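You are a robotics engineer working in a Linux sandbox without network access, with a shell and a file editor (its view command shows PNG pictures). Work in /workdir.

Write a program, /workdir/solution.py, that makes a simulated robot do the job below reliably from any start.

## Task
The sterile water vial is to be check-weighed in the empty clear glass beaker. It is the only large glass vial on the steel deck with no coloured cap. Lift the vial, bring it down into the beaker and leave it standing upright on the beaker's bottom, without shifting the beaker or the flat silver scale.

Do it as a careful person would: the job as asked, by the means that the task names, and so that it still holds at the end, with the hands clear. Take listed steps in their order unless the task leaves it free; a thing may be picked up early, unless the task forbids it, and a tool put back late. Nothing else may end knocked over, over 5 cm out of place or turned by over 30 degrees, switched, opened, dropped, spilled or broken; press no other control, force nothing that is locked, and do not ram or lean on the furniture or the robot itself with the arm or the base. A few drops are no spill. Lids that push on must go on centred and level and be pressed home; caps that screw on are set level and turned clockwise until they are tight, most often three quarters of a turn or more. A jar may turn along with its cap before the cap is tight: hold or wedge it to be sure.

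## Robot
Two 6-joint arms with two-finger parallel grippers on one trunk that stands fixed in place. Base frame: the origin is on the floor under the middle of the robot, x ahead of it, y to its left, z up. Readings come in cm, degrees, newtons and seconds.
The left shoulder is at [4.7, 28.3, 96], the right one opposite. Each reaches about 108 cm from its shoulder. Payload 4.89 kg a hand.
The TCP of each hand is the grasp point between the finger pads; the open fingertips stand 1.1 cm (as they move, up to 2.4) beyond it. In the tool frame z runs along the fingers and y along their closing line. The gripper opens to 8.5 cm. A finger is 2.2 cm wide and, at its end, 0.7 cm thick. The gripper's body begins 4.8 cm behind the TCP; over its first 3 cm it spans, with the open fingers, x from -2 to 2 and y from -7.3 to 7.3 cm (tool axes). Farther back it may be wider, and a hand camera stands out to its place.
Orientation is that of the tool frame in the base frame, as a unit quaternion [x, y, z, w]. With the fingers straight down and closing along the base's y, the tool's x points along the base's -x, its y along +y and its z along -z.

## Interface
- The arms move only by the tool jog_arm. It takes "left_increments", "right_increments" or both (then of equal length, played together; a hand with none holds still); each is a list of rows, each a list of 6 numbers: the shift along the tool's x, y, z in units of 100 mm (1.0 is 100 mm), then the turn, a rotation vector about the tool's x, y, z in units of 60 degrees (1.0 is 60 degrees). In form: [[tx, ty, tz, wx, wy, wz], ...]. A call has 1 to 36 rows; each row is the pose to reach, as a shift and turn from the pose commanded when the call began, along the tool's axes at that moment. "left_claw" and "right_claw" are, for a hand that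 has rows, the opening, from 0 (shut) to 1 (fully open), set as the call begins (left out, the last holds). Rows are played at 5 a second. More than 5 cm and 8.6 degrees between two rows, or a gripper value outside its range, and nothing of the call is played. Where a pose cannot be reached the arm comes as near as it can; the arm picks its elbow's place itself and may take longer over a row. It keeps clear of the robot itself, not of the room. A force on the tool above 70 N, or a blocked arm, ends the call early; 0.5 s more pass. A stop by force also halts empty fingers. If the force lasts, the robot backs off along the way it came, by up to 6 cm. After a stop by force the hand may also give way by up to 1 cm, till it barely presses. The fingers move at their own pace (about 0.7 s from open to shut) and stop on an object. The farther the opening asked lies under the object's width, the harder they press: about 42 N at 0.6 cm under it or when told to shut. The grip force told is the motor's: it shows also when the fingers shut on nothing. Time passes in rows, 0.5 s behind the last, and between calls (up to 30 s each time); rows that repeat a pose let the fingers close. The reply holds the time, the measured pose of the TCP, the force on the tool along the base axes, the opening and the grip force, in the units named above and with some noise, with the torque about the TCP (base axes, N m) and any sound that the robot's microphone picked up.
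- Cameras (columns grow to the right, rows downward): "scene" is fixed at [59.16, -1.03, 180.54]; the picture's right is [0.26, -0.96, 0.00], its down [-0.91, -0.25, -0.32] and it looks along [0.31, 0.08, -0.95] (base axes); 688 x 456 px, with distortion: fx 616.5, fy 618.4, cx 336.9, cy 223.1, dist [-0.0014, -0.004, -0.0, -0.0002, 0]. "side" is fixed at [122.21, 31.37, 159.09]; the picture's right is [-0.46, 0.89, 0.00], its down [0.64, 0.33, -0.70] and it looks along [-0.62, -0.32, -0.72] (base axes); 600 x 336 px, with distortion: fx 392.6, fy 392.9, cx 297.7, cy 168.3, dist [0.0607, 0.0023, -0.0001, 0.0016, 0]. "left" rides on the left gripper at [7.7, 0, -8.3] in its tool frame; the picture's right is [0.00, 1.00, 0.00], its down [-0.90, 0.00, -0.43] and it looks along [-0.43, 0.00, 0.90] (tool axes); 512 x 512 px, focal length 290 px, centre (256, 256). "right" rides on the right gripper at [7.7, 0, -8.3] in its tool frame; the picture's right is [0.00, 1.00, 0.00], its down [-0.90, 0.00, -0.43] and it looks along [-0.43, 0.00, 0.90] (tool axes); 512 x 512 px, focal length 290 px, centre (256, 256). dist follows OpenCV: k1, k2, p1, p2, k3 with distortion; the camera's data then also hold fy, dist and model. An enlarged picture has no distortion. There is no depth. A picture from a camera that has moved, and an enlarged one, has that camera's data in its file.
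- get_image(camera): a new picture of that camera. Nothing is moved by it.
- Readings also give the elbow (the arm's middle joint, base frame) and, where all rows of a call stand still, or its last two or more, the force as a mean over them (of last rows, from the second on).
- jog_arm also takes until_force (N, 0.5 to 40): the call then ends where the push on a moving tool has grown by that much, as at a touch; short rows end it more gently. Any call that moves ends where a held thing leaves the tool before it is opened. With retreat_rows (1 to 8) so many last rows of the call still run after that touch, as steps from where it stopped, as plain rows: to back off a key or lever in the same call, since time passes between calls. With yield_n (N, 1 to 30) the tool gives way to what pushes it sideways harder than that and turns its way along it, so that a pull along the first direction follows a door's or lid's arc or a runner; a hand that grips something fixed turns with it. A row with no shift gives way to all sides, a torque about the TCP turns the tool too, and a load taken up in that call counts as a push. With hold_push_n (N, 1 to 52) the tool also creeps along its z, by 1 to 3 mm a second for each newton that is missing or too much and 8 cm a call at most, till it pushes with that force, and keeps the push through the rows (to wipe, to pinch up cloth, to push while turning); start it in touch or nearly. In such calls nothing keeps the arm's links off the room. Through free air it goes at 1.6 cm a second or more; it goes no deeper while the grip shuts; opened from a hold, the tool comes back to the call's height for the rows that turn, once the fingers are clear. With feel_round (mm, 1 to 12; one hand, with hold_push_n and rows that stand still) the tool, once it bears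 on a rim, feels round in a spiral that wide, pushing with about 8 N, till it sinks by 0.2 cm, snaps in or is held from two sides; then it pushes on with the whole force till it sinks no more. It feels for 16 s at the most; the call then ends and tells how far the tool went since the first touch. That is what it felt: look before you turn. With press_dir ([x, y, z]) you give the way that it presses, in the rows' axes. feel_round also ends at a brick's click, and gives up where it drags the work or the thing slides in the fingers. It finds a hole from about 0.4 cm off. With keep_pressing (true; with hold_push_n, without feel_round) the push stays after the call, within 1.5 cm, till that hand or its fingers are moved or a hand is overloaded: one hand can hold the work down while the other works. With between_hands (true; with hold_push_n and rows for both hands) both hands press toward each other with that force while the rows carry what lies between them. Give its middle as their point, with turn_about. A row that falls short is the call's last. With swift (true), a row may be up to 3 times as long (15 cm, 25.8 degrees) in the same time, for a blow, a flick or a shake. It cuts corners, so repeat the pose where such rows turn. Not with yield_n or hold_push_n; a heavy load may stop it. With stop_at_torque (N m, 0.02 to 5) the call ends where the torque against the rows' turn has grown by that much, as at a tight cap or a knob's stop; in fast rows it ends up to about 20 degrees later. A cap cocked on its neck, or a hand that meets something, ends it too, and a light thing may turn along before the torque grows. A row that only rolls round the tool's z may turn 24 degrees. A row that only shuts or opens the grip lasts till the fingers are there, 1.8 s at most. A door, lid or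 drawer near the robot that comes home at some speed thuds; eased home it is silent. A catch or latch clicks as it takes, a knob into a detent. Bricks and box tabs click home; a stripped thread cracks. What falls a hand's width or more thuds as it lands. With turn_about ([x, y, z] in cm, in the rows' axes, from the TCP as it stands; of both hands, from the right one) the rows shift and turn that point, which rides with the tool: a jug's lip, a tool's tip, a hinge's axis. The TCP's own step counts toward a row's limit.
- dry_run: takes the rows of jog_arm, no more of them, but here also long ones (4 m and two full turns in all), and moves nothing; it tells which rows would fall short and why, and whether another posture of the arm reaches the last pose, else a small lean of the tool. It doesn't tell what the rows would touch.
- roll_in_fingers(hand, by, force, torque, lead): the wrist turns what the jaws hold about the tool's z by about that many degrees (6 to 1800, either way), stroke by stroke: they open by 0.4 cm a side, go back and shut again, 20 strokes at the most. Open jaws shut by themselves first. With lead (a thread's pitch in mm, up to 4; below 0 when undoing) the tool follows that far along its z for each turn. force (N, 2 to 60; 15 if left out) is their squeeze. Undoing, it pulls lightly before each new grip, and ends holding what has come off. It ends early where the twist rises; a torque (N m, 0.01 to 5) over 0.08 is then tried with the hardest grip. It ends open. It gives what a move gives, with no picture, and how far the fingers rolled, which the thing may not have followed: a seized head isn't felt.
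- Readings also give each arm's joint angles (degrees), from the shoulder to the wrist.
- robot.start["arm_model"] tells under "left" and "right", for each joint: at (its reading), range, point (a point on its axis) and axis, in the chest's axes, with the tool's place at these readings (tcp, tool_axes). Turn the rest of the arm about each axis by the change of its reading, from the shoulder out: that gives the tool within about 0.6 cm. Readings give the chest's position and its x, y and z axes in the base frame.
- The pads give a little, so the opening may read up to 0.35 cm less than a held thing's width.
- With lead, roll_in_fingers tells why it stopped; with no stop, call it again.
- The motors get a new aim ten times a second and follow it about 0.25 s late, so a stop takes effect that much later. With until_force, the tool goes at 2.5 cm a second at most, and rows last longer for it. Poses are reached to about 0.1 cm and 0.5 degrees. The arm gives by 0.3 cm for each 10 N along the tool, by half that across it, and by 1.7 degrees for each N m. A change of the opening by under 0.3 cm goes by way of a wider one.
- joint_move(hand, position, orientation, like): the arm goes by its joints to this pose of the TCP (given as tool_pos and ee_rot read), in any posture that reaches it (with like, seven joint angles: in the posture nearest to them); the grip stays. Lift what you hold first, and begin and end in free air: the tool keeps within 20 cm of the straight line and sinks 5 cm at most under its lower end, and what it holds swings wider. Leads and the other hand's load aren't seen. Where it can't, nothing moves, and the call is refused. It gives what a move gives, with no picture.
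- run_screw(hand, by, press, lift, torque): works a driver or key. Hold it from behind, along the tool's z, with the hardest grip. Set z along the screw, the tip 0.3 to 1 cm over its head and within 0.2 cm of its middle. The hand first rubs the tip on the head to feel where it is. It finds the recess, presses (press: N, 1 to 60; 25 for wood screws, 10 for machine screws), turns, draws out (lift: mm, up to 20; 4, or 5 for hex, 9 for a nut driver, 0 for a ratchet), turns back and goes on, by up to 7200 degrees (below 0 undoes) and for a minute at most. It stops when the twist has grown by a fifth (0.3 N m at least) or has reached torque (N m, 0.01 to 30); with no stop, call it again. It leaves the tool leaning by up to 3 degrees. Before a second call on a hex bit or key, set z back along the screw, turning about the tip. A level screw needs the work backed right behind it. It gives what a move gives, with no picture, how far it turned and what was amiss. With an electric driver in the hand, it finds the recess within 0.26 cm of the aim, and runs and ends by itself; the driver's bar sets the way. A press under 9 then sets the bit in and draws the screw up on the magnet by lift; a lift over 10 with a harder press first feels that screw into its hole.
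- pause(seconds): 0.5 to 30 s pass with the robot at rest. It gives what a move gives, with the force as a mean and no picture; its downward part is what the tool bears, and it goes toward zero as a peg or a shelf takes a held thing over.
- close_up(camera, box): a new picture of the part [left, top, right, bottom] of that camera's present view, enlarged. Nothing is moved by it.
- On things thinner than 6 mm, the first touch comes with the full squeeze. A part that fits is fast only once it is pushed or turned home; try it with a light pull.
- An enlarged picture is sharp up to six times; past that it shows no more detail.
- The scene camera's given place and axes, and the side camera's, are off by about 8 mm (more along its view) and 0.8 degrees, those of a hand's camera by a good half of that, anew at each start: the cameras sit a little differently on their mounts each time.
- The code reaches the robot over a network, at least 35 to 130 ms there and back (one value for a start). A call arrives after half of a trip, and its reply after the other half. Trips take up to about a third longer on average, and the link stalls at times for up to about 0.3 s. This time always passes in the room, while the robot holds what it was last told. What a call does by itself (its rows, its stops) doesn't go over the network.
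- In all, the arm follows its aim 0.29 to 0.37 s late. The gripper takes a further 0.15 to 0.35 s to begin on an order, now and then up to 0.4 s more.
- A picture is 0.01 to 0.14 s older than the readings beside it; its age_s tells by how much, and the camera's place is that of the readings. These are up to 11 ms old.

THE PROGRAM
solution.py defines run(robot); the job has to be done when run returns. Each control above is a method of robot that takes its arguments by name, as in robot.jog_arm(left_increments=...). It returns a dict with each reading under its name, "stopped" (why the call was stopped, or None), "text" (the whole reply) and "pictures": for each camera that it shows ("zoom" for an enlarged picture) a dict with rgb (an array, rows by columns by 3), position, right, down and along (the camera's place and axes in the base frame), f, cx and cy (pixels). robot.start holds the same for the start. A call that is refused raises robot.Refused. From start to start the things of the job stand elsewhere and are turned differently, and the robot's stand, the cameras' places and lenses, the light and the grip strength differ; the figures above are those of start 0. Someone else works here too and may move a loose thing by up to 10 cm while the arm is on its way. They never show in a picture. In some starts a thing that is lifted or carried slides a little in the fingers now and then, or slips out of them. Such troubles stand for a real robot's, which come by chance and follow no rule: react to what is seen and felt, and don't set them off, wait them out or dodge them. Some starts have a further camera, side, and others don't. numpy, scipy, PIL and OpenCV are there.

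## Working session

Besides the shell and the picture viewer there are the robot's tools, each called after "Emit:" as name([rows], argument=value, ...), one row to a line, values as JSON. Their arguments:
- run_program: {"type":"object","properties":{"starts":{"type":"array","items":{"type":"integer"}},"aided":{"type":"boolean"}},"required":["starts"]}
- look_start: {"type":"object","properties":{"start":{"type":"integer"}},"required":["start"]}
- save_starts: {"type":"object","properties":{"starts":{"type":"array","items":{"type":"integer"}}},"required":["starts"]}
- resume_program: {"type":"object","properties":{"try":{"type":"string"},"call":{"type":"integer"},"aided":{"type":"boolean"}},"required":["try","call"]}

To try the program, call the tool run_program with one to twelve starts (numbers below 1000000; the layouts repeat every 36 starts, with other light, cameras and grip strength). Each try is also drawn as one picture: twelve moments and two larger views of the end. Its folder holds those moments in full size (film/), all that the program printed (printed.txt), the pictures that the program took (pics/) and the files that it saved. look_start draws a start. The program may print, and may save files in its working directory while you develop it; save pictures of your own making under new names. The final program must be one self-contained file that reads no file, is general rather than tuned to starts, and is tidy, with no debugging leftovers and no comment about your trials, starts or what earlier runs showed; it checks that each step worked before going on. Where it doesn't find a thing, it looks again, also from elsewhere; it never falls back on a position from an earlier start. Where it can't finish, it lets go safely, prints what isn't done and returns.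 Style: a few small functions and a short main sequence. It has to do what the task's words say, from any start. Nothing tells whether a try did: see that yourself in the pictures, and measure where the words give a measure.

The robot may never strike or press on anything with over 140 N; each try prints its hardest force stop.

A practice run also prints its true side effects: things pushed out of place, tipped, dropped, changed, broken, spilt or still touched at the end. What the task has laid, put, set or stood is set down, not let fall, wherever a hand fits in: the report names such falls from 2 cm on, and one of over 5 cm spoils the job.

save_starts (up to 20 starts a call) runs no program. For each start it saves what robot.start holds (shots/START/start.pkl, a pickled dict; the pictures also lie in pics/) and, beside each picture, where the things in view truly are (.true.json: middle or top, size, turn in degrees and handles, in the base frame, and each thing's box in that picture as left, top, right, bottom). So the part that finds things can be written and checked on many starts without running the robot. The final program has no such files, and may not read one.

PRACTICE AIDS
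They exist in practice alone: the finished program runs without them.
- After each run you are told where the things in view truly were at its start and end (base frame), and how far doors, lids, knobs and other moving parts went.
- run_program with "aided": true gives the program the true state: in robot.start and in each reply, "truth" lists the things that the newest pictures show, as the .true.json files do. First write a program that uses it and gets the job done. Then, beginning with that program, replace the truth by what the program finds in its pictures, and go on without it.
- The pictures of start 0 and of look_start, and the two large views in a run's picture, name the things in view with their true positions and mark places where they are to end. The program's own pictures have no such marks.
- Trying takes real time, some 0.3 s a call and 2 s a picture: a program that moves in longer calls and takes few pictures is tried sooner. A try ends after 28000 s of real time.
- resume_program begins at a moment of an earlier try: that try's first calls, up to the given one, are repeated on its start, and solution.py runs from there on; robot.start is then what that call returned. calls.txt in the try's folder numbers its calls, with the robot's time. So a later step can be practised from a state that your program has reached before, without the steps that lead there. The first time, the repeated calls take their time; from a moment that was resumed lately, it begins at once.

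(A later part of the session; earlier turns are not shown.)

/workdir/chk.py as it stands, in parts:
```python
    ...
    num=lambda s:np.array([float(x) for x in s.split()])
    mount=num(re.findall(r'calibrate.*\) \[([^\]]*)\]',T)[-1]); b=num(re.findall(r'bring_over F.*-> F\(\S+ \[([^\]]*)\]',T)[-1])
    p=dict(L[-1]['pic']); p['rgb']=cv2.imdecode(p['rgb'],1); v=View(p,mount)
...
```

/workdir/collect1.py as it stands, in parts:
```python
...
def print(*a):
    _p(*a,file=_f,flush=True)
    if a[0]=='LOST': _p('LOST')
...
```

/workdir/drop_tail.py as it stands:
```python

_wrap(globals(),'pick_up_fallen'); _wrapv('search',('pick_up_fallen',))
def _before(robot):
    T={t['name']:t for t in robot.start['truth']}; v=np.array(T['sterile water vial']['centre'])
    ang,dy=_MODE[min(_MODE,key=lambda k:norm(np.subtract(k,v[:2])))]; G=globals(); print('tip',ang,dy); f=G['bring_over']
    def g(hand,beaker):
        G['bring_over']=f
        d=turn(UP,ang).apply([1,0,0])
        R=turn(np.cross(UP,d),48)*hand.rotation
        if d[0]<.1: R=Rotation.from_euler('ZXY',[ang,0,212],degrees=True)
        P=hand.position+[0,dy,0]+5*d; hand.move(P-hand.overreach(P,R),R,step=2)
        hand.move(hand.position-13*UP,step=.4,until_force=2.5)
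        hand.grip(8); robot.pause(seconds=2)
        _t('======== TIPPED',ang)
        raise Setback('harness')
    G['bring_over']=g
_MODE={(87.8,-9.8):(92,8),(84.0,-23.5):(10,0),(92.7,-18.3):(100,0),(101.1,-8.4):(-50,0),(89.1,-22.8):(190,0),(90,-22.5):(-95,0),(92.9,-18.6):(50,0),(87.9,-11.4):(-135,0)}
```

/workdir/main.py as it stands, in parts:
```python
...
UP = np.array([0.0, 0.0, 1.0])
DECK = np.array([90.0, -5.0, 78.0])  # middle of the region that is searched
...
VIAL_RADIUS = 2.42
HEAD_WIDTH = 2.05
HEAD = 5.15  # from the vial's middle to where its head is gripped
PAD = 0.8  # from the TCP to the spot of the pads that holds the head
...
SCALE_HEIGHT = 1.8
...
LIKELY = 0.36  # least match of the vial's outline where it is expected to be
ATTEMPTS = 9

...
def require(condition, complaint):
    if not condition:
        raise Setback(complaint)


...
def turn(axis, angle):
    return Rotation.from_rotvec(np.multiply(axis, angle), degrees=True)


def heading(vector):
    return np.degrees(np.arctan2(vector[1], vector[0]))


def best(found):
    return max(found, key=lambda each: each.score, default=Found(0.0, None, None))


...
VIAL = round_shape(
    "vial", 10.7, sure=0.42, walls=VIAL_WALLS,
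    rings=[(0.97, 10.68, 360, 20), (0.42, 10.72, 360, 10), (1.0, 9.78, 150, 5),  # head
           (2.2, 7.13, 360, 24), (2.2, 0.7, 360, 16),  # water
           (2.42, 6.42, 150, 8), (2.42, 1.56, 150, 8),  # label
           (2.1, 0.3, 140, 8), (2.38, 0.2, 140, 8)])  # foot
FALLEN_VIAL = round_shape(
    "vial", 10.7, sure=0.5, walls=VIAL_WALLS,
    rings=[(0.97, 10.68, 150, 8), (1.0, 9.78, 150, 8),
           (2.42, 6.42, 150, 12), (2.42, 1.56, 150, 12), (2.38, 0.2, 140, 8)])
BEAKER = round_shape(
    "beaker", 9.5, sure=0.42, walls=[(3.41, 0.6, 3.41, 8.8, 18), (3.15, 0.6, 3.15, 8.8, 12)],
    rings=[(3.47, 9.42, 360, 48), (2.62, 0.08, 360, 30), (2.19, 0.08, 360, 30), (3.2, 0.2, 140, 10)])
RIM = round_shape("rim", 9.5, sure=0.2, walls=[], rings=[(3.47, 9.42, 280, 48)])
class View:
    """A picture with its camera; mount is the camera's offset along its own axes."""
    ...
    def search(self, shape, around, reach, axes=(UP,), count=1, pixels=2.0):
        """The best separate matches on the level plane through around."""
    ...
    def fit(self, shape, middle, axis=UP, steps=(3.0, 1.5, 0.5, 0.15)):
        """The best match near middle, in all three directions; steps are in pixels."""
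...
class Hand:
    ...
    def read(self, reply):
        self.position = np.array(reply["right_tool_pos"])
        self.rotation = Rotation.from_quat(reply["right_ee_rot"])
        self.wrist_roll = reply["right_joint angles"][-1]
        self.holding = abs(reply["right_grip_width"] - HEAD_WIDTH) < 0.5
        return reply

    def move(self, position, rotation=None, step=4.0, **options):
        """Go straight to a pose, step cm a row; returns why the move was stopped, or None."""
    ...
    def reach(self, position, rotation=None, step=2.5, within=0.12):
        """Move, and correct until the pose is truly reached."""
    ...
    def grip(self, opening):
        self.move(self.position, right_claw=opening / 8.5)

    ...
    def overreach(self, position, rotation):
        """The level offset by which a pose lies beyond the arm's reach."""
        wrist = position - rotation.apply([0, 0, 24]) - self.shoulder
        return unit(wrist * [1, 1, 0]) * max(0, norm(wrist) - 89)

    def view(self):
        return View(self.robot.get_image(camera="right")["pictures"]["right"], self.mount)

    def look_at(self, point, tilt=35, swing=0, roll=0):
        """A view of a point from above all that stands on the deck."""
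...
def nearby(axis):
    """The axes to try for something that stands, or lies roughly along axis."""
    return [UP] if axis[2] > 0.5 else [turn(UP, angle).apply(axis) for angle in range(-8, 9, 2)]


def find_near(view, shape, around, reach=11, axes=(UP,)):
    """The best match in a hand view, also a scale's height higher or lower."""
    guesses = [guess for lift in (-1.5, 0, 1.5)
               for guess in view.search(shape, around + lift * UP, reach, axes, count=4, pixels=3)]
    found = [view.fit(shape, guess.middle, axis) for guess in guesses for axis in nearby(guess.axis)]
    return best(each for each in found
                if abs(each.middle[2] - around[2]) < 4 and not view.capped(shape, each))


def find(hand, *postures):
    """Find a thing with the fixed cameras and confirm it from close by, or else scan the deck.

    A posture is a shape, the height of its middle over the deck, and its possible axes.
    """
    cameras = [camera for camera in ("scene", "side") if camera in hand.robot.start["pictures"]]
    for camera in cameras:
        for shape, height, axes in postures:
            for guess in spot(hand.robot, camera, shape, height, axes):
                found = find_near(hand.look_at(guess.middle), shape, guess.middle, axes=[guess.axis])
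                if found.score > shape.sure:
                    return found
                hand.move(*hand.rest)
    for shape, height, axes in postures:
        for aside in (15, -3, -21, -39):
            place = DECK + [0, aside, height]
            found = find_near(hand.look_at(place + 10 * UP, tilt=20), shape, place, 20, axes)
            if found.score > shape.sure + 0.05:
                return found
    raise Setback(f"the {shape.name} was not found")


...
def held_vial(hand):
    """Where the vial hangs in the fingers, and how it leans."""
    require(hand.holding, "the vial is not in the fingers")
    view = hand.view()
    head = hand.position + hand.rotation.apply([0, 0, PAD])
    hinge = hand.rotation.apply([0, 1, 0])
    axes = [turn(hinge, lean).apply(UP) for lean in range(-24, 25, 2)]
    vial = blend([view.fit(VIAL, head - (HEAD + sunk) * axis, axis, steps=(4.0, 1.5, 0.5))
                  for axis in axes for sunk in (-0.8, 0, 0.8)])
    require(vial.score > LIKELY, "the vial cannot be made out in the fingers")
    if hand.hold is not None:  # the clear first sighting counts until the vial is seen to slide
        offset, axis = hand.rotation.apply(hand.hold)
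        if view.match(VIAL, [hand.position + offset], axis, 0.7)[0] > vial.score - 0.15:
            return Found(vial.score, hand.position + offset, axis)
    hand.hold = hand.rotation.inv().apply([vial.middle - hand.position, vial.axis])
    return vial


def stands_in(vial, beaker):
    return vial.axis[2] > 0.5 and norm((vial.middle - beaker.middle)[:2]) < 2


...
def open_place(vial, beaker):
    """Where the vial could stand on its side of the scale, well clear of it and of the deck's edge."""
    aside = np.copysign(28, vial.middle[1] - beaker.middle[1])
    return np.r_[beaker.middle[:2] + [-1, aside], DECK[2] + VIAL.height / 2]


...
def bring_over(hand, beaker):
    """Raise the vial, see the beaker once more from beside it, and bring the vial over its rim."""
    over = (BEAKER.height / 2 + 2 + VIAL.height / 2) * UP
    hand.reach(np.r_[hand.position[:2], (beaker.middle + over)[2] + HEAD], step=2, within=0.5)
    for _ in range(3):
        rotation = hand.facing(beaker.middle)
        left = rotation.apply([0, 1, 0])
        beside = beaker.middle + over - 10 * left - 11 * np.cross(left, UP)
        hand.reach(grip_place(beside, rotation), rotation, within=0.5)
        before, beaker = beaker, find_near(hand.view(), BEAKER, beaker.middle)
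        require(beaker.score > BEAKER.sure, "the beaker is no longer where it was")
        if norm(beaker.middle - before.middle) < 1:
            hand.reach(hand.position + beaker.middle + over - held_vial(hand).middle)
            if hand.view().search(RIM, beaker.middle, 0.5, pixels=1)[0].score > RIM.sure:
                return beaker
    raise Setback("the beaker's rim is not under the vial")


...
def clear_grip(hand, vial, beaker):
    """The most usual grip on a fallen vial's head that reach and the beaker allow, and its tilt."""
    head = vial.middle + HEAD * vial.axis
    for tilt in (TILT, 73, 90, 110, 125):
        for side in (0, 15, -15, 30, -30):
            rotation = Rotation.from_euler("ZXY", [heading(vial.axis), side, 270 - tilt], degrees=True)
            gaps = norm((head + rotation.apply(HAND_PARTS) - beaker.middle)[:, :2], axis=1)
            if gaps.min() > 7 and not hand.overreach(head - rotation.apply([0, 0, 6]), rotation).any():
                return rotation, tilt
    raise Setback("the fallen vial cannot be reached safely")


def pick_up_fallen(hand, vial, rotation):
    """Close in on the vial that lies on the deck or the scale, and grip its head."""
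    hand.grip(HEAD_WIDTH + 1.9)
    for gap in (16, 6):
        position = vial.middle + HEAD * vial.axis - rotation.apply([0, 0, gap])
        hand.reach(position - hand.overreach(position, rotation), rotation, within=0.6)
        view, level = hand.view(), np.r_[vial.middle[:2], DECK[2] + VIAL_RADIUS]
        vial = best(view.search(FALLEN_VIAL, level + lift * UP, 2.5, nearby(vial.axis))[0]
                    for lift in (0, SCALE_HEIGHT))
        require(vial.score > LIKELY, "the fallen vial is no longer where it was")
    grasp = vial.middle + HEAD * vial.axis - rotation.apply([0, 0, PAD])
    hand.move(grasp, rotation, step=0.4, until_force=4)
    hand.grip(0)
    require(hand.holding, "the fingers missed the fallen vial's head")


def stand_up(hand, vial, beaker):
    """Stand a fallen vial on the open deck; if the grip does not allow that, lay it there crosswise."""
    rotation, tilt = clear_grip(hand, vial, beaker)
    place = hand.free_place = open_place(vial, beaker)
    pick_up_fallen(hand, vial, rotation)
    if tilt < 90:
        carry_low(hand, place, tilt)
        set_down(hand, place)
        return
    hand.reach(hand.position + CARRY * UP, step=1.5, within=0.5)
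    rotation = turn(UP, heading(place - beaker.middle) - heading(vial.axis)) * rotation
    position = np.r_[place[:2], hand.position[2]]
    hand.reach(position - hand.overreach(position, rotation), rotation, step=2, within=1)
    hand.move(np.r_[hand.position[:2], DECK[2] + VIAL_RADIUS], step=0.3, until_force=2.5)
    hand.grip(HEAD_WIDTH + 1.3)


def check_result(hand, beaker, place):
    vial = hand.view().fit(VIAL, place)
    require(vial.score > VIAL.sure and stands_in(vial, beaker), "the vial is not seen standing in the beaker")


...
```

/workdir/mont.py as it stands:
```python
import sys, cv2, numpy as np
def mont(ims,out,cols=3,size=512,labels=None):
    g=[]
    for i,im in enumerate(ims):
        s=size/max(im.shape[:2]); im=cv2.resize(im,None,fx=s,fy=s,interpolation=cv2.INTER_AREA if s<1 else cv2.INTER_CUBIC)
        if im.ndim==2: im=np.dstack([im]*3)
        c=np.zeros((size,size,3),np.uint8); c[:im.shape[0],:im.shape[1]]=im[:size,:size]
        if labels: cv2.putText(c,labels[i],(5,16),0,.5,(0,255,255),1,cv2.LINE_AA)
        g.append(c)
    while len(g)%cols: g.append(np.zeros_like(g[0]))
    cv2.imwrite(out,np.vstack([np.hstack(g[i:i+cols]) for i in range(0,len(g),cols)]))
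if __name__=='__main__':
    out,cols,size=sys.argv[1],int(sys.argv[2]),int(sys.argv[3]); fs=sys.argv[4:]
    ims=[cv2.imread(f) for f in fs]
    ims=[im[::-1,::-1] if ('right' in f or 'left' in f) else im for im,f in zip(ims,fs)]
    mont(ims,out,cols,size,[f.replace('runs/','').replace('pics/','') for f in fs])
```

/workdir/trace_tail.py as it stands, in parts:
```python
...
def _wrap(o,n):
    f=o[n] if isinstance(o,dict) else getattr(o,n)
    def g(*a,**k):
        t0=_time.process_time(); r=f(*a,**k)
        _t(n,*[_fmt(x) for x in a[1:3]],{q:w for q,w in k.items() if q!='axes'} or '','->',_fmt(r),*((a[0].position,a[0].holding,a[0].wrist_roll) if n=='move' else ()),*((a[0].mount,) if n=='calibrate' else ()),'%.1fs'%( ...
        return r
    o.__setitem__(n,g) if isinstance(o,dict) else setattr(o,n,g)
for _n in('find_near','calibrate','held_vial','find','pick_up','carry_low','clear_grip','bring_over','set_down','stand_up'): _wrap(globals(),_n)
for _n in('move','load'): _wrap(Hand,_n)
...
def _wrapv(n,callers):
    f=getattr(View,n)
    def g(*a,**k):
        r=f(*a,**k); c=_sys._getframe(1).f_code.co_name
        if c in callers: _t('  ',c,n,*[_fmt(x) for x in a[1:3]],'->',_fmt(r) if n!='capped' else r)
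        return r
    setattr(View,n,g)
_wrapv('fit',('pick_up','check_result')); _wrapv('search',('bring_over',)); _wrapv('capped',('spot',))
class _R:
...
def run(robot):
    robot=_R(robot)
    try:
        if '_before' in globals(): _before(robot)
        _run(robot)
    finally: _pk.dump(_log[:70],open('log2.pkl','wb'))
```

```bash
cd /workdir && python3 - <<'E'
s=open('main.py').read()
s=s.replace('''    vial = hand.view().fit(VIAL, place)
    require(vial.score > VIAL.sure and stands_in(vial, beaker), "the vial is not seen standing in the beaker")
''','''    view = hand.view()
    vial = view.fit(VIAL, place)
    require(vial.score > VIAL.sure and stands_in(vial, beaker), "the vial is not seen standing in its place")
    require(rim_match(view, beaker) > BEAKER.sure, "the beaker's rim is not seen around the vial")
''')
s=s.replace("hand.view().search(RIM, beaker.middle, 0.5, pixels=1)[0].score > RIM.sure","rim_match(hand.view(), beaker) > RIM.sure")
s=s.replace('''def stands_in(''','''def rim_match(view, beaker):
    return view.search(RIM, beaker.middle, 0.5, pixels=1)[0].score


def stands_in(''')
open('main.py','w').write(s)
E
awk 'length>110{print FILENAME": "FNR": "length}' main.py; python3 -m pyflakes main.py 2>&1 | head; cp main.py solution.py; python3 -c "import solution"; wc -l solution.py; md5sum solution.py
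```

```text
python3.13: No module named pyflakes
562 solution.py
9519dea540aacec278c8051b6a06130a  solution.py
```

Emit:
run_program(starts=[26,27,28,29,30,31,32,33,34,35])

```text
start 26: the program ran to its end; ended at 70 s after 46 calls; force stops 0; side effects: none; picture: runs/017_start26/film.png
truly, at the start (base frame, cm): sterile water vial middle [89.9, -12.9, 83.3], turned 159.0 degrees; lab beaker middle [95.8, 10.2, 84.5], turned -90.0 degrees
truly, at the end (base frame, cm): sterile water vial middle [95.4, 9.8, 85.5], turned 169.0 degrees; lab beaker middle [95.8, 10.1, 84.5], turned -90.0 degrees
truly, parts that move: bench scale tare button slides from 0 (shut) to 2 (open) mm: -0 at the start, -0 to -0 on the way, -0 at the end; left mixer button slides from 0 (shut) to 4 (open) mm: -0 at the start, -0 to -0 on the way, -0 at the end; right mixer button slides from 0 (shut) to 4 (open) mm: -0 at the start, -0 to -0 on the way, -0 at the end; cell power switch turns from -22 (shut) to 22 (open) degrees: 22 at the start, 22 to 22 on the way, 22 at the end; carousel index button slides from 0 (shut) to 4 (open) mm: -0 at the start, -0 to -0 on the way, -0 at the end; ultraviolet start button slides from 0 (shut) to 4 (open) mm: -0 at the start, -0 to -0 on the way, -0 at the end; label print button slides from 0 (shut) to 4 (open) mm: -0 at the start, -0 to -0 on the way, -0 at the end; mix time dial turns from -60 (shut) to 60 (open) degrees: -60 at the start, -60 to -60 on the way, -60 at the end
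The vial stands upright in the beaker.

start 27: the program ran to its end; ended at 77 s after 54 calls; force stops 0; side effects: none; picture: runs/017_start27/film.png
truly, at the start (base frame, cm): sterile water vial middle [86.2, 1.0, 83.3], turned -110.0 degrees; lab beaker middle [95.8, 15.2, 84.5], turned -90.0 degrees
truly, at the end (base frame, cm): sterile water vial middle [96.1, 15.0, 85.5], turned -103.0 degrees; lab beaker middle [95.7, 15.1, 84.5], turned -90.0 degrees
truly, parts that move: bench scale tare button slides from 0 (shut) to 2 (open) mm: -0 at the start, -0 to -0 on the way, -0 at the end; left mixer button slides from 0 (shut) to 4 (open) mm: -0 at the start, -0 to -0 on the way, -0 at the end; right mixer button slides from 0 (shut) to 4 (open) mm: -0 at the start, -0 to -0 on the way, -0 at the end; cell power switch turns from -22 (shut) to 22 (open) degrees: 22 at the start, 22 to 22 on the way, 22 at the end; carousel index button slides from 0 (shut) to 4 (open) mm: -0 at the start, -0 to -0 on the way, -0 at the end; ultraviolet start button slides from 0 (shut) to 4 (open) mm: -0 at the start, -0 to -0 on the way, -0 at the end; label print button slides from 0 (shut) to 4 (open) mm: -0 at the start, -0 to -0 on the way, -0 at the end; mix time dial turns from -60 (shut) to 60 (open) degrees: -60 at the start, -60 to -60 on the way, -60 at the end
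The vial stands upright in the beaker.

start 28: the program ran to its end; ended at 78 s after 54 calls; force stops 0; side effects: none; picture: runs/017_start28/film.png
truly, at the start (base frame, cm): sterile water vial middle [92.7, -16.0, 83.3], turned -139.0 degrees; lab beaker middle [85.8, 5.2, 84.5], turned -90.0 degrees; bench scale tare button middle [75.4, -0.5, 79.9], slid to -0.0 (shut 0.0, open 0.2); sharps bin middle [85.8, 39.9, 99.0], turned -90.0 degrees
truly, at the end (base frame, cm): sterile water vial middle [85.9, 4.8, 85.5], turned -125.0 degrees; lab beaker middle [85.8, 5.2, 84.5], turned -90.0 degrees; bench scale tare button middle [75.4, -0.5, 79.9], slid to -0.0 (shut 0.0, open 0.2); sharps bin middle [85.8, 39.9, 99.0], turned -90.0 degrees
truly, parts that move: bench scale tare button slides from 0 (shut) to 2 (open) mm: -0 at the start, -0 to -0 on the way, -0 at the end; left mixer button slides from 0 (shut) to 4 (open) mm: -0 at the start, -0 to -0 on the way, -0 at the end; right mixer button slides from 0 (shut) to 4 (open) mm: -0 at the start, -0 to -0 on the way, -0 at the end; cell power switch turns from -22 (shut) to 22 (open) degrees: 22 at the start, 22 to 22 on the way, 22 at the end; carousel index button slides from 0 (shut) to 4 (open) mm: -0 at the start, -0 to -0 on the way, -0 at the end; ultraviolet start button slides from 0 (shut) to 4 (open) mm: -0 at the start, -0 to -0 on the way, -0 at the end; mix time dial turns from -60 (shut) to 60 (open) degrees: -60 at the start, -60 to -60 on the way, -60 at the end; label print button slides from 0 (shut) to 4 (open) mm: -0 at the start, -0 to -0 on the way, -0 at the end
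The vial stands upright in the beaker.

start 29: the program ran to its end; ended at 71 s after 52 calls; force stops 0; side effects: none; picture: runs/017_start29/film.png
truly, at the start (base frame, cm): sterile water vial middle [88.0, -26.4, 83.3], turned -152.0 degrees; lab beaker middle [85.8, 10.2, 84.5], turned -90.0 degrees
truly, at the end (base frame, cm): sterile water vial middle [85.9, 9.9, 85.5], turned -130.0 degrees; lab beaker middle [85.8, 10.2, 84.5], turned -90.0 degrees
truly, parts that move: bench scale tare button slides from 0 (shut) to 2 (open) mm: -0 at the start, -0 to -0 on the way, -0 at the end; left mixer button slides from 0 (shut) to 4 (open) mm: -0 at the start, -0 to -0 on the way, -0 at the end; right mixer button slides from 0 (shut) to 4 (open) mm: -0 at the start, -0 to -0 on the way, -0 at the end; cell power switch turns from -22 (shut) to 22 (open) degrees: 22 at the start, 22 to 22 on the way, 22 at the end; carousel index button slides from 0 (shut) to 4 (open) mm: -0 at the start, -0 to -0 on the way, -0 at the end; ultraviolet start button slides from 0 (shut) to 4 (open) mm: -0 at the start, -0 to -0 on the way, -0 at the end; label print button slides from 0 (shut) to 4 (open) mm: -0 at the start, -0 to -0 on the way, -0 at the end; mix time dial turns from -60 (shut) to 60 (open) degrees: -60 at the start, -60 to -60 on the way, -60 at the end
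The vial stands upright in the beaker.

start 30: the program ran to its end; ended at 388 s after 255 calls; force stops 0; side effects: none; picture: runs/017_start30/film.png
truly, at the start (base frame, cm): sterile water vial middle [84.7, -21.9, 83.3], turned -143.0 degrees; lab beaker middle [90.8, 5.2, 84.5], turned -90.0 degrees
truly, at the end (base frame, cm): sterile water vial middle [84.7, -19.5, 80.4], turned 175.0 degrees; lab beaker middle [90.8, 5.2, 84.5], turned -90.0 degrees
truly, parts that move: bench scale tare button slides from 0 (shut) to 2 (open) mm: -0 at the start, -0 to -0 on the way, -0 at the end; left mixer button slides from 0 (shut) to 4 (open) mm: -0 at the start, -0 to -0 on the way, -0 at the end; right mixer button slides from 0 (shut) to 4 (open) mm: -0 at the start, -0 to -0 on the way, -0 at the end; cell power switch turns from -22 (shut) to 22 (open) degrees: 22 at the start, 22 to 22 on the way, 22 at the end; carousel index button slides from 0 (shut) to 4 (open) mm: -0 at the start, -0 to -0 on the way, -0 at the end; plunger of the small tray syringe slides from 0 (shut) to 59 (open) mm: -0 at the start, -0 to -0 on the way, -0 at the end; ultraviolet start button slides from 0 (shut) to 4 (open) mm: -0 at the start, -0 to -0 on the way, -0 at the end; label print button slides from 0 (shut) to 4 (open) mm: -0 at the start, -0 to -0 on the way, -0 at the end
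Setback: the vial slipped out as it was lifted
Setback: the vial slipped out on the way
Setback: stopped in row 6 (right hand): the held thing left the tool; the commanded pose is now the measured one
Setback: the vial had fallen over
Setback: the fingers missed the fallen vial's head
Setback: the fingers missed the fallen vial's head
Setback: the fingers missed the fallen vial's head
Setback: the fingers missed the fallen vial's head
Setback: the fingers missed the fallen vial's head
Not done: the vial does not stand in the beaker.

start 31: the program ran to its end; ended at 75 s after 51 calls; force stops 0; side effects: none; picture: runs/017_start31/film.png
truly, at the start (base frame, cm): sterile water vial middle [86.5, -24.1, 83.3], turned -65.0 degrees; lab beaker middle [95.8, 10.2, 84.5], turned -90.0 degrees
truly, at the end (base frame, cm): sterile water vial middle [96.1, 10.0, 85.5], turned -51.0 degrees; lab beaker middle [95.8, 10.1, 84.5], turned -90.0 degrees
truly, parts that move: bench scale tare button slides from 0 (shut) to 2 (open) mm: -0 at the start, -0 to -0 on the way, -0 at the end; left mixer button slides from 0 (shut) to 4 (open) mm: -0 at the start, -0 to -0 on the way, -0 at the end; right mixer button slides from 0 (shut) to 4 (open) mm: -0 at the start, -0 to -0 on the way, -0 at the end; cell power switch turns from -22 (shut) to 22 (open) degrees: 22 at the start, 22 to 22 on the way, 22 at the end; plunger of the small tray syringe slides from 0 (shut) to 59 (open) mm: -0 at the start, -0 to -0 on the way, -0 at the end; carousel index button slides from 0 (shut) to 4 (open) mm: -0 at the start, -0 to -0 on the way, -0 at the end; ultraviolet start button slides from 0 (shut) to 4 (open) mm: -0 at the start, -0 to -0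 on the way, -0 at the end; label print button slides from 0 (shut) to 4 (open) mm: -0 at the start, -0 to -0 on the way, -0 at the end
The vial stands upright in the beaker.

start 32: the program ran to its end; ended at 106 s after 81 calls; force stops 0; side effects: none; picture: runs/017_start32/film.png
truly, at the start (base frame, cm): sterile water vial middle [96.0, -28.3, 83.3], turned 161.0 degrees; lab beaker middle [90.8, 10.2, 84.5], turned -90.0 degrees; bench scale tare button middle [80.4, 4.5, 79.9], slid to -0.0 (shut 0.0, open 0.2)
truly, at the end (base frame, cm): sterile water vial middle [90.3, 9.7, 85.5], turned -176.0 degrees; lab beaker middle [90.8, 10.1, 84.5], turned -90.0 degrees; bench scale tare button middle [80.4, 4.5, 79.9], slid to -0.0 (shut 0.0, open 0.2)
truly, parts that move: bench scale tare button slides from 0 (shut) to 2 (open) mm: -0 at the start, -0 to -0 on the way, -0 at the end; left mixer button slides from 0 (shut) to 4 (open) mm: -0 at the start, -0 to -0 on the way, -0 at the end; right mixer button slides from 0 (shut) to 4 (open) mm: -0 at the start, -0 to -0 on the way, -0 at the end; cell power switch turns from -22 (shut) to 22 (open) degrees: 22 at the start, 22 to 22 on the way, 22 at the end; plunger of the small tray syringe slides from 0 (shut) to 59 (open) mm: -0 at the start, -0 to -0 on the way, -0 at the end; carousel index button slides from 0 (shut) to 4 (open) mm: -0 at the start, -0 to -0 on the way, -0 at the end; ultraviolet start button slides from 0 (shut) to 4 (open) mm: -0 at the start, -0 to -0 on the way, -0 at the end; label print button slides from 0 (shut) to 4 (open) mm: -0 at the start, -0 to -0 on the way, -0 at the end
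Setback: stopped in row 4 (right hand): the held thing left the tool; the commanded pose is now the measured one
The vial stands upright in the beaker.

start 33: the program ran to its end; ended at 72 s after 46 calls; force stops 0; side effects: none; picture: runs/017_start33/film.png
truly, at the start (base frame, cm): sterile water vial middle [86.1, -6.0, 83.3], turned -8.0 degrees; lab beaker middle [95.8, 10.2, 84.5], turned -90.0 degrees
truly, at the end (base frame, cm): sterile water vial middle [95.9, 10.0, 85.5], turned -3.0 degrees; lab beaker middle [95.8, 10.2, 84.5], turned -90.0 degrees
truly, parts that move: bench scale tare button slides from 0 (shut) to 2 (open) mm: -0 at the start, -0 to -0 on the way, -0 at the end; left mixer button slides from 0 (shut) to 4 (open) mm: -0 at the start, -0 to -0 on the way, -0 at the end; right mixer button slides from 0 (shut) to 4 (open) mm: -0 at the start, -0 to -0 on the way, -0 at the end; cell power switch turns from -22 (shut) to 22 (open) degrees: 22 at the start, 22 to 22 on the way, 22 at the end; carousel index button slides from 0 (shut) to 4 (open) mm: -0 at the start, -0 to -0 on the way, -0 at the end; ultraviolet start button slides from 0 (shut) to 4 (open) mm: -0 at the start, -0 to -0 on the way, -0 at the end; label print button slides from 0 (shut) to 4 (open) mm: -0 at the start, -0 to -0 on the way, -0 at the end; mix time dial turns from -60 (shut) to 60 (open) degrees: -60 at the start, -60 to -60 on the way, -60 at the end
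The vial stands upright in the beaker.

start 34: the program ran to its end; ended at 71 s after 52 calls; force stops 0; side effects: none; picture: runs/017_start34/film.png
truly, at the start (base frame, cm): sterile water vial middle [88.9, -26.3, 83.3], turned 144.0 degrees; lab beaker middle [90.8, 10.2, 84.5], turned -90.0 degrees
truly, at the end (base frame, cm): sterile water vial middle [90.6, 9.9, 85.5], turned 166.0 degrees; lab beaker middle [90.8, 10.2, 84.5], turned -90.0 degrees
truly, parts that move: bench scale tare button slides from 0 (shut) to 2 (open) mm: -0 at the start, -0 to -0 on the way, -0 at the end; left mixer button slides from 0 (shut) to 4 (open) mm: -0 at the start, -0 to -0 on the way, -0 at the end; right mixer button slides from 0 (shut) to 4 (open) mm: -0 at the start, -0 to -0 on the way, -0 at the end; cell power switch turns from -22 (shut) to 22 (open) degrees: 22 at the start, 22 to 22 on the way, 22 at the end; carousel index button slides from 0 (shut) to 4 (open) mm: -0 at the start, -0 to -0 on the way, -0 at the end; ultraviolet start button slides from 0 (shut) to 4 (open) mm: -0 at the start, -0 to -0 on the way, -0 at the end; label print button slides from 0 (shut) to 4 (open) mm: -0 at the start, -0 to -0 on the way, -0 at the end; mix time dial turns from -60 (shut) to 60 (open) degrees: -60 at the start, -60 to -60 on the way, -60 at the end
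The vial stands upright in the beaker.

start 35: the program ran to its end; ended at 68 s after 47 calls; force stops 0; side effects: none; picture: runs/017_start35/film.png
truly, at the start (base frame, cm): sterile water vial middle [83.0, -6.8, 83.3], turned 60.0 degrees; lab beaker middle [85.8, 10.2, 84.5], turned -90.0 degrees; sharps bin shutter middle [88.4, 44.9, 119.8], slid to -0.0 (shut -11.4, open 0.0)
truly, at the end (base frame, cm): sterile water vial middle [85.9, 10.0, 85.5], turned 68.0 degrees; lab beaker middle [85.8, 10.2, 84.5], turned -90.0 degrees; sharps bin shutter middle [88.4, 44.9, 119.8], slid to -0.0 (shut -11.4, open 0.0)
truly, parts that move: sharps bin shutter slides from -114 (shut) to 0 (open) mm: -0 at the start, -0 to -0 on the way, -0 at the end; bench scale tare button slides from 0 (shut) to 2 (open) mm: -0 at the start, -0 to -0 on the way, -0 at the end; left mixer button slides from 0 (shut) to 4 (open) mm: -0 at the start, -0 to -0 on the way, -0 at the end; right mixer button slides from 0 (shut) to 4 (open) mm: -0 at the start, -0 to -0 on the way, -0 at the end; cell power switch turns from -22 (shut) to 22 (open) degrees: 22 at the start, 22 to 22 on the way, 22 at the end; carousel index button slides from 0 (shut) to 4 (open) mm: -0 at the start, -0 to -0 on the way, -0 at the end; ultraviolet start button slides from 0 (shut) to 4 (open) mm: -0 at the start, -0 to -0 on the way, -0 at the end; label print button slides from 0 (shut) to 4 (open) mm: -0 at the start, -0 to -0 on the way, -0 at the end
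The vial stands upright in the beaker.
```

View /workdir/runs/017_start30/film.png

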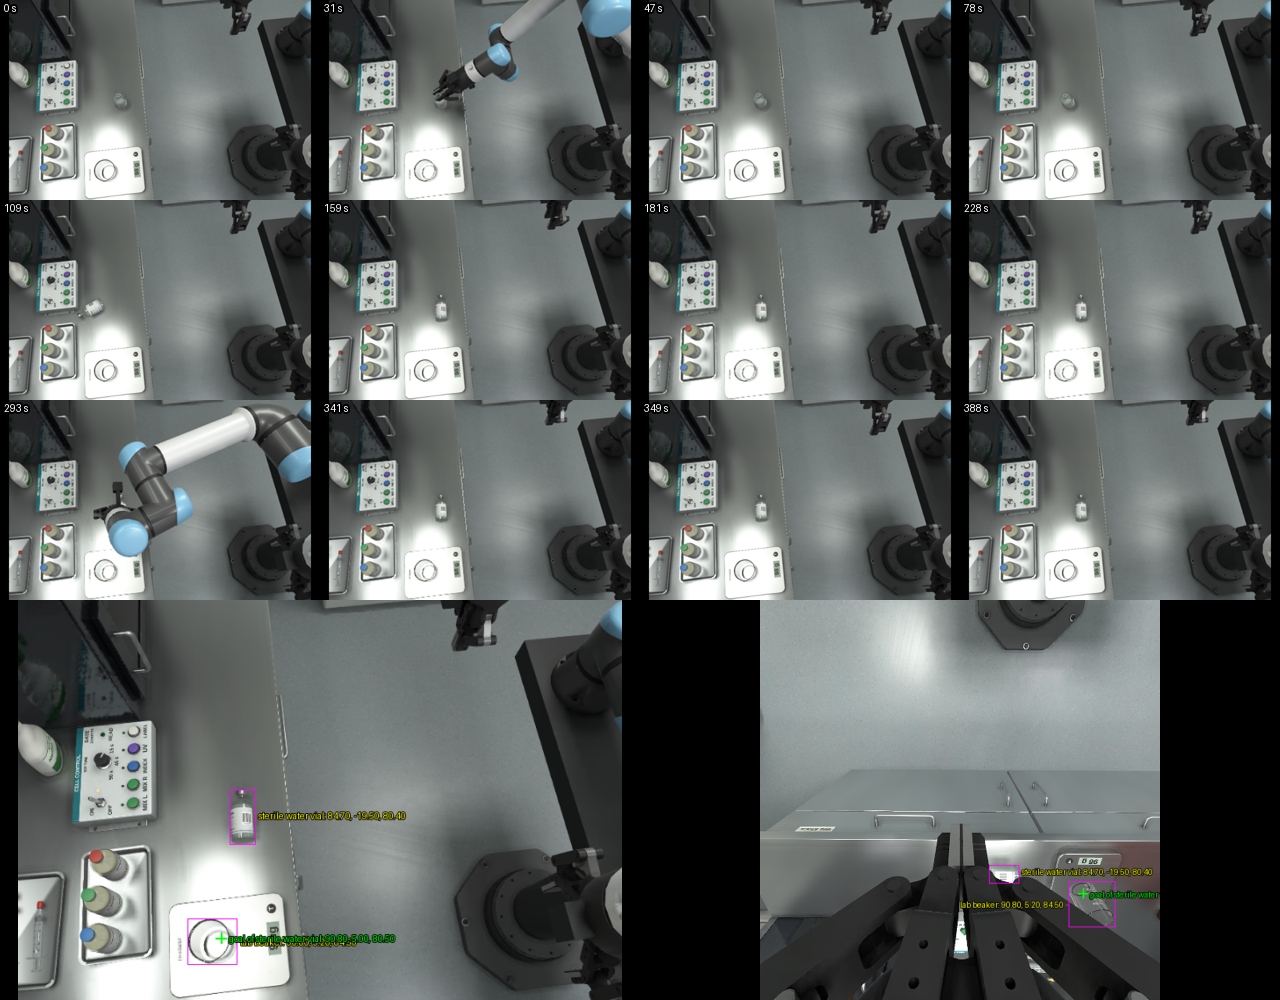

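```bash
cd /workdir && ls runs/017_start30 ; ls runs/017_start30/pics | grep png | grep -v zoom | tr '\n' ' '; cut -c1-150 runs/017_start30/calls.txt | sed -n '1,150p' | grep -v close_up | head -125 | cut -c1-60 | paste - - -
```

```text
calls.txt
film
film.png
pics
printed.txt
solution.py
000_left.png 000_right.png 000_scene.png 000_side.png 001_scene.png 004_right.png 007_right.png 009_right.png 012_right.png 014_scene.png 020_right.png 024_right.png 026_right.png 035_scene.png 038_right.png 041_scene.png 047_right.png 051_right.png 053_right.png 063_scene.png 066_right.png 069_scene.png 075_right.png 079_right.png 081_right.png 091_scene.png 094_right.png 097_scene.png 108_scene.png 112_right.png 116_right.png 118_right.png 129_scene.png 132_right.png 135_scene.png 146_scene.png 150_right.png 153_right.png 156_right.png 162_scene.png 165_right.png 167_scene.png 178_scene.png 182_right.png 185_right.png 187_right.png 193_scene.png 196_right.png 198_scene.png 209_scene.png 213_right.png 216_right.png 218_right.png 224_scene.png 227_right.png 229_scene.png 240_scene.png 243_right.png 247_right.png 249_right.png 255_scene.png 258_right.png 260_scene.png 271_scene.png 274_right.png 278_right.png 280_right.png 1 0.1 s get_image	3 4.6 s jog_arm	4 4.6 s get_image
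5 7.9 s jog_arm	6 7.9 s get_image	7 11.3 s jog_arm
8 11.3 s get_image	9 14.7 s jog_arm	10 14.7 s get_image
11 18.6 s jog_arm	12 18.7 s get_image	17 22.8 s jog_arm
18 22.8 s get_image	19 24.7 s jog_arm	20 26.2 s jog_arm
21 26.2 s get_image	22 28.0 s jog_arm	23 28.1 s get_image
24 29.2 s jog_arm	25 31.0 s jog_arm	26 32.5 s jog_arm
27 33.3 s jog_arm	28 35.4 s jog_arm	29 38.3 s jog_arm
30 38.4 s get_image	32 43.0 s jog_arm	33 43.1 s get_image
34 47.2 s jog_arm	35 47.2 s get_image	40 51.3 s jog_arm
41 51.3 s get_image	42 53.4 s jog_arm	43 55.0 s jog_arm
44 55.0 s get_image	45 56.6 s jog_arm	46 56.7 s get_image
47 57.8 s jog_arm	48 59.6 s jog_arm	49 61.1 s jog_arm
50 62.6 s jog_arm	51 63.5 s jog_arm	52 65.6 s jog_arm
53 69.0 s jog_arm	54 69.0 s get_image	56 73.6 s jog_arm
57 73.6 s get_image	58 77.7 s jog_arm	59 77.8 s get_image
64 82.2 s jog_arm	65 82.3 s get_image	66 84.2 s jog_arm
67 85.7 s jog_arm	68 85.8 s get_image	69 87.4 s jog_arm
70 87.4 s get_image	71 88.6 s jog_arm	72 90.3 s jog_arm
73 91.9 s jog_arm	74 93.0 s jog_arm	75 95.3 s jog_arm
76 96.6 s jog_arm	77 99.9 s jog_arm	78 100.0 s get_image
80 104.6 s jog_arm	81 104.7 s get_image	82 108.8 s jog_arm
83 108.8 s get_image	94 110.5 s get_image	96 129.2 s jog_arm
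97 129.3 s get_image	98 132.2 s jog_arm	99 133.9 s jog_arm
100 134.0 s get_image	101 135.8 s jog_arm	102 135.8 s get_image
103 139.9 s jog_arm	104 141.6 s jog_arm	105 143.1 s jog_arm
106 147.2 s jog_arm	107 151.0 s jog_arm	108 152.6 s jog_arm
109 155.1 s jog_arm	110 158.6 s jog_arm	111 158.6 s get_image
113 163.1 s jog_arm	114 163.2 s get_image	115 167.3 s jog_arm
116 167.3 s get_image	127 169.1 s get_image	129 184.2 s jog_arm
130 184.3 s get_image	131 186.9 s jog_arm	132 190.2 s jog_arm
133 190.3 s get_image	134 192.3 s jog_arm	135 192.3 s get_image
136 196.0 s jog_arm	137 197.7 s jog_arm	138 201.1 s jog_arm
139 204.4 s jog_arm	140 204.4 s get_image	142 209.0 s jog_arm
143 209.0 s get_image	144 213.3 s jog_arm	145 213.4 s get_image
```

```bash
cd /workdir && P=runs/017_start30/pics; ls $P | grep "^14[5-9]"; python3 mont.py m30.png 4 400 $P/147_zoom.png $P/150_right.png $P/153_right.png $P/156_right.png; cat $P/150_right.json | head -c 600; cat > chk2.py <<'E'
import json
from main import *
from PIL import Image
np.set_printoptions(precision=2,suppress=True)
def load(p):
    j=json.load(open(p+'.json')); j['rgb']=np.array(Image.open(p+'.png').convert('RGB')); return j
E
```

```text
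145_zoom.json
145_zoom.png
146_scene.json
146_scene.png
147_zoom.json
147_zoom.png
{"position": [69.19, -21.48, 100.23], "right": [-0.3072, 0.9517, 0.0011], "down": [0.472, 0.1513, 0.8685], "along": [0.8264, 0.2673, -0.4956], "f": 289.5, "cx": 256.0, "cy": 256.0, "age_s": 0.025}
```

View /workdir/m30.png

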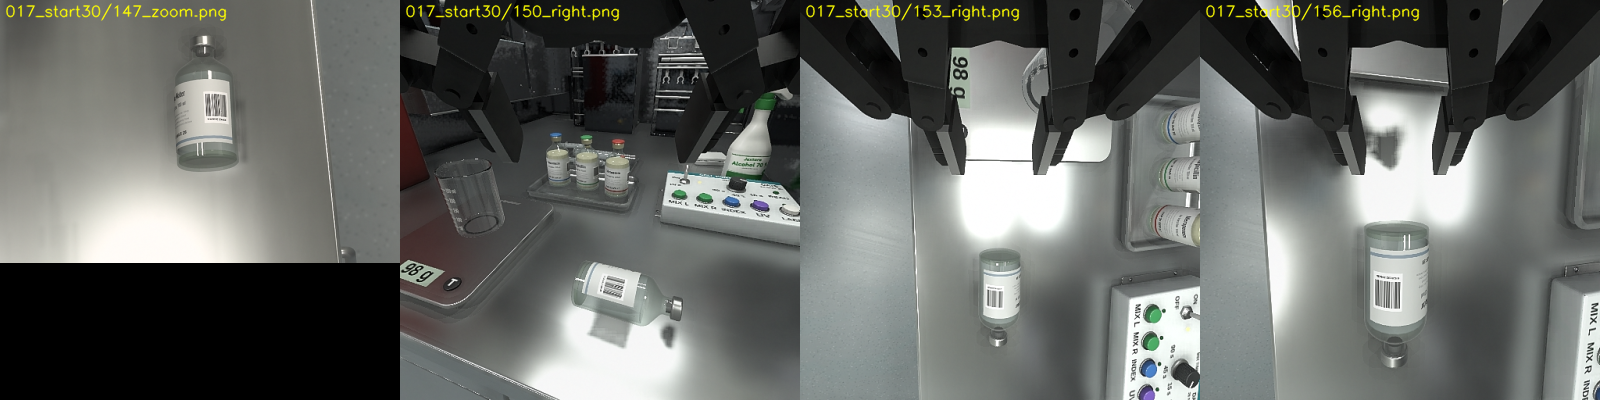

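```bash
cd /workdir && cat >> chk2.py <<'E'
import glob,pickle,re,time
level=[turn(UP,a).apply([1,0,0]) for a in range(0,360,10)]
def test(v,mid,ax,tag):
    ax=max(level,key=lambda a:a@ax); t=time.process_time()
    both=find_near(v,FALLEN_VIAL,mid,axes=[a for a in level if abs(a@ax)>.98]); t=time.process_time()-t
    print(tag,'right %.2f flipped %.2f both %.2f dot %.2f %.1fs'%(find_near(v,FALLEN_VIAL,mid,axes=[ax]).score,find_near(v,FALLEN_VIAL,mid,axes=[-ax]).score,both.score,both.axis@ax,t), 'standing %.2f'%find_near(v,VIAL,mid+2.9*UP).score)
for n in (150,182,213): test(View(load('runs/017_start30/pics/%d_right'%n)),np.array([84.7,-17,80.4]),np.array([0,-1,0]),n)
for d in sorted(glob.glob('runs/01[4-6]_*')):
    L=pickle.load(open(d+'/log2.pkl','rb')); T=open(d+'/trace.txt').read()
    num=lambda s:np.array([float(x) for x in s.split()])
    for m in re.finditer(r'PIC (\d+) right.*\nfind_near vial \[([^\]]*80\.42)\].*F\(\S+ \[[^\]]*\] \[([^\]]*)\]',T):
        p=dict(L[int(m[1])]['pic']); p['rgb']=cv2.imdecode(p['rgb'],1); test(View(p),num(m[2]),num(m[3]),d[5:])
E
python3 chk2.py
```

```text
150 right 0.80 flipped 0.55 both 0.80 dot 1.00 1.2s standing 0.22
182 right 0.80 flipped 0.55 both 0.80 dot 1.00 1.2s standing 0.21
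213 right 0.80 flipped 0.56 both 0.80 dot 1.00 1.2s standing 0.19
014_start20 right 0.66 flipped 0.55 both 0.66 dot 1.00 1.2s standing 0.31
015_start19 right 0.64 flipped 0.44 both 0.64 dot 1.00 1.1s standing 0.23
015_start19 right 0.64 flipped 0.44 both 0.64 dot 1.00 1.1s standing 0.24
015_start19 right 0.66 flipped 0.43 both 0.66 dot 1.00 1.1s standing 0.25
015_start19 right 0.67 flipped 0.43 both 0.67 dot 1.00 1.1s standing 0.26
016_start10 right 0.65 flipped 0.47 both 0.65 dot 1.00 1.1s standing 0.30
016_start11 right 0.41 flipped 0.35 both 0.41 dot 1.00 1.0s standing 0.26
016_start11 right 0.67 flipped 0.56 both 0.67 dot 1.00 1.0s standing 0.25
016_start12 right 0.54 flipped 0.53 both 0.54 dot 1.00 1.1s standing 0.22
016_start12 right 0.66 flipped 0.50 both 0.66 dot 1.00 1.1s standing 0.19
016_start14 right 0.73 flipped 0.47 both 0.73 dot 1.00 1.1s standing 0.24
016_start14 right 0.77 flipped 0.58 both 0.77 dot 1.00 1.1s standing 0.30
016_start19 right 0.72 flipped 0.50 both 0.72 dot 1.00 1.1s standing 0.27
016_start19 right 0.74 flipped 0.53 both 0.74 dot 1.00 1.1s standing 0.27
016_start20 right 0.70 flipped 0.53 both 0.70 dot 1.00 1.1s standing 0.23
016_start8 right 0.71 flipped 0.50 both 0.71 dot 1.00 1.1s standing 0.21
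016_start9 right 0.65 flipped 0.58 both 0.65 dot 1.00 1.1s standing 0.38
016_start9 right 0.72 flipped 0.50 both 0.72 dot 1.00 1.2s standing 0.17
```

```bash
cd /workdir && cp main.py main_v4.py && python3 - <<'E'
s=open('main.py').read()
s=s.replace('''def find_near(''','''def both_ways(axis):
    """The same, for a thing whose two ends may have been mixed up."""
    return [UP] if axis[2] > 0.5 else nearby(axis) + nearby(-axis)


def find_near(''')
s=s.replace('''                found = find_near(hand.look_at(guess.middle), shape, guess.middle, axes=[guess.axis])
''','''                view = hand.look_at(guess.middle)
                found = find_near(view, shape, guess.middle, axes=both_ways(guess.axis))
''')
a=s.index('def pick_up_fallen'); b=s.index('def stand_up')
s=s[:a]+'''def pick_up_fallen(hand, vial, beaker):
    """Close in on the vial that lies on the deck or the scale and grip its head; returns its axis."""
    hand.grip(HEAD_WIDTH + 1.9)
    for gap, axes in ((18, both_ways), (15, nearby), (6, nearby)):
        rotation = clear_grip(hand, vial, beaker)
        position = vial.middle + HEAD * vial.axis - rotation.apply([0, 0, gap])
        hand.reach(position - hand.overreach(position, rotation), rotation, within=0.6)
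        view, level = hand.view(), np.r_[vial.middle[:2], DECK[2] + VIAL_RADIUS]
        vial = best(view.search(FALLEN_VIAL, level + lift * UP, 4, axes(vial.axis))[0]
                    for lift in (0, SCALE_HEIGHT))
        require(vial.score > LIKELY, "the fallen vial is no longer where it was")
    grasp = vial.middle + HEAD * vial.axis - rotation.apply([0, 0, PAD])
    hand.move(grasp, rotation, step=0.4, until_force=4)
    hand.grip(0)
    require(hand.holding, "the fingers missed the fallen vial's head")
    return vial.axis


'''+s[b:]
s=s.replace('''    rotation, tilt = clear_grip(hand, vial, beaker)
    place = hand.free_place = open_place(vial, beaker)
    pick_up_fallen(hand, vial, rotation)
    if tilt < 90:
''','''    place = hand.free_place = open_place(vial, beaker)
    axis = pick_up_fallen(hand, vial, beaker)
    tilt = np.degrees(np.arccos(-axis @ hand.rotation.apply([0, 0, 1])))
    if tilt < 80:
''')
s=s.replace("heading(vial.axis)) * rotation\n","heading(axis)) * hand.rotation\n")
s=s.replace("                return rotation, tilt\n","                return rotation\n")
s=s.replace('''"""The most usual grip on a fallen vial's head that reach and the beaker allow, and its tilt."""''','''"""Fingers on a fallen vial's head, pointing toward its foot as far as reach and the beaker allow."""''')
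s=s.replace("ATTEMPTS = 9","ATTEMPTS = 10")
open('main.py','w').write(s)
E
cat > chk3.py <<'E'
import json,glob,pickle,re,time
from main import *
from PIL import Image
np.set_printoptions(precision=2,suppress=True)
def load(p):
    j=json.load(open(p+'.json')); j['rgb']=np.array(Image.open(p+'.png').convert('RGB')); return j
def test(v,mid,ax,tag):
    t=time.process_time()
    r=[[v.search(FALLEN_VIAL,np.r_[mid[:2],80.42+l],4,nearby(s*ax))[0] for l in (0,1.8)] for s in (1,-1)]
    print(tag,'right %.2f (lifted %.2f) flipped %.2f'%(r[0][0].score,r[0][1].score,best(r[1]).score),r[0][0].middle-mid,'%.1fs'%(time.process_time()-t))
for n in (153,156): test(View(load('runs/017_start30/pics/%d_right'%n)),np.array([84.7,-19.5,80.4]),np.array([0,-1,0]),n)
num=lambda s:np.array([float(x) for x in s.replace(',',' ').split()])
for d in sorted(glob.glob('runs/016_*')):
    L=pickle.load(open(d+'/log2.pkl','rb')); T=open(d+'/trace.txt').read()
    mount=num(re.findall(r'calibrate.*\) \[([^\]]*)\]',T)[-1])
    for m in re.finditer(r'clear_grip F\(\S+ \[[^\]]*\] \[([^\]]*)\]',T):
        for k in list(re.finditer(r'PIC (\d+) right \(\[([^\]]*)\]',T[m.end():]))[:2]:
            p=dict(L[int(k[1])]['pic']); p['rgb']=cv2.imdecode(p['rgb'],1); test(View(p,mount),num(k[2]),num(m[1]),d[5:])
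E
python3 chk3.py
```

```text
153 right 0.56 (lifted 0.38) flipped 0.46 [-0.25 -0.05  0.02] 0.2s
156 right 0.52 (lifted 0.39) flipped 0.37 [-0.18  0.07  0.02] 0.4s
016_start10 right 0.55 (lifted 0.42) flipped 0.38 [-0.15 -0.15  0.02] 0.2s
016_start10 right 0.58 (lifted 0.41) flipped 0.41 [ 0.03 -0.09  0.02] 0.4s
016_start11 right 0.62 (lifted 0.43) flipped 0.44 [-0.02 -0.02  0.02] 0.2s
016_start11 right 0.61 (lifted 0.35) flipped 0.48 [-0.03 -0.03  0.02] 0.6s
016_start12 right 0.54 (lifted 0.36) flipped 0.51 [ 0.16 -0.01  0.02] 0.3s
016_start12 right 0.55 (lifted 0.29) flipped 0.50 [0.31 0.03 0.02] 0.9s
016_start12 right 0.63 (lifted 0.45) flipped 0.41 [-0.07 -0.07  0.02] 0.2s
016_start12 right 0.55 (lifted 0.32) flipped 0.41 [-0.05 -0.17  0.02] 0.5s
016_start14 right 0.69 (lifted 0.43) flipped 0.52 [-0.04 -0.23  0.02] 0.2s
016_start14 right 0.47 (lifted 0.27) flipped 0.31 [-0.06 -0.06  0.02] 0.4s
016_start14 right 0.57 (lifted 0.41) flipped 0.43 [ 0.1  -0.09  0.02] 0.2s
016_start14 right 0.66 (lifted 0.35) flipped 0.45 [ 0.08 -0.15  0.02] 0.5s
016_start19 right 0.68 (lifted 0.46) flipped 0.49 [-0.07 -0.07  0.02] 0.2s
016_start19 right 0.63 (lifted 0.30) flipped 0.47 [-0.18 -0.18  0.02] 0.5s
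016_start19 right 0.67 (lifted 0.43) flipped 0.47 [-0.04 -0.04  0.02] 0.2s
016_start19 right 0.63 (lifted 0.30) flipped 0.46 [-0.08 -0.08  0.02] 0.5s
016_start20 right 0.71 (lifted 0.49) flipped 0.56 [-0.04 -0.22  0.02] 0.2s
016_start20 right 0.72 (lifted 0.39) flipped 0.51 [-0.09 -0.21  0.02] 0.5s
016_start8 right 0.61 (lifted 0.44) flipped 0.50 [0.01 0.01 0.02] 0.2s
016_start8 right 0.70 (lifted 0.37) flipped 0.46 [-0.06  0.06  0.02] 0.5s
016_start9 right 0.54 (lifted 0.37) flipped 0.49 [0.03 0.03 0.02] 0.3s
016_start9 right 0.53 (lifted 0.25) flipped 0.47 [0.35 0.09 0.02] 1.0s
016_start9 right 0.68 (lifted 0.40) flipped 0.43 [-0.07 -0.07  0.02] 0.2s
016_start9 right 0.73 (lifted 0.33) flipped 0.43 [-0.09 -0.09  0.02] 0.5s
```

```bash
cd /workdir && python3 - <<'E'
s=open('main.py').read()
s=s.replace('''    for gap, axes in ((18, both_ways), (15, nearby), (6, nearby)):
''','''    for gap in (18, 15, 6):
''')
a=s.index("        view, level = hand.view()"); b=s.index("    grasp = vial.middle + HEAD")
s=s[:a]+"        vial = lying_vial(hand.view(), vial)\n"+s[b:]
s=s.replace('''def rim_match(''','''def lying_vial(view, vial):
    """The fallen vial on the deck or the scale; its ends are swapped only if that fits clearly better."""
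    levels = [np.r_[vial.middle[:2], DECK[2] + VIAL_RADIUS + lift] for lift in (0, SCALE_HEIGHT)]
    same, swapped = (best(view.search(FALLEN_VIAL, level, 4, nearby(axis))[0] for level in levels)
                     for axis in (vial.axis, -vial.axis))
    vial = swapped if swapped.score > same.score + 0.05 else same
    require(vial.score > LIKELY, "the fallen vial is no longer where it was")
    return vial


def rim_match(''')
s=s.replace('"""Close in on the vial that lies on the deck or the scale and grip its head; returns its axis."""','"""Close in on the fallen vial, looking again at each stage, and grip its head; returns its axis."""')
open('main.py','w').write(s)
t=open('trace_tail.py').read().replace("'stand_up')","'stand_up','lying_vial','pick_up_fallen')").replace("('bring_over',)","('rim_match',)").replace("_log[:70]","_log[:90]"); open('trace_tail.py','w').write(t)
t=open('drop_tail.py').read().replace("_wrap(globals(),'pick_up_fallen'); _wrapv('search',('pick_up_fallen',))\n",""); open('drop_tail.py','w').write(t)
E
awk 'length>110{print FILENAME": "FNR": "length}' main.py; cat main.py trace_tail.py > solution.py; python3 -c "import solution"
```

```text
(no output)
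```

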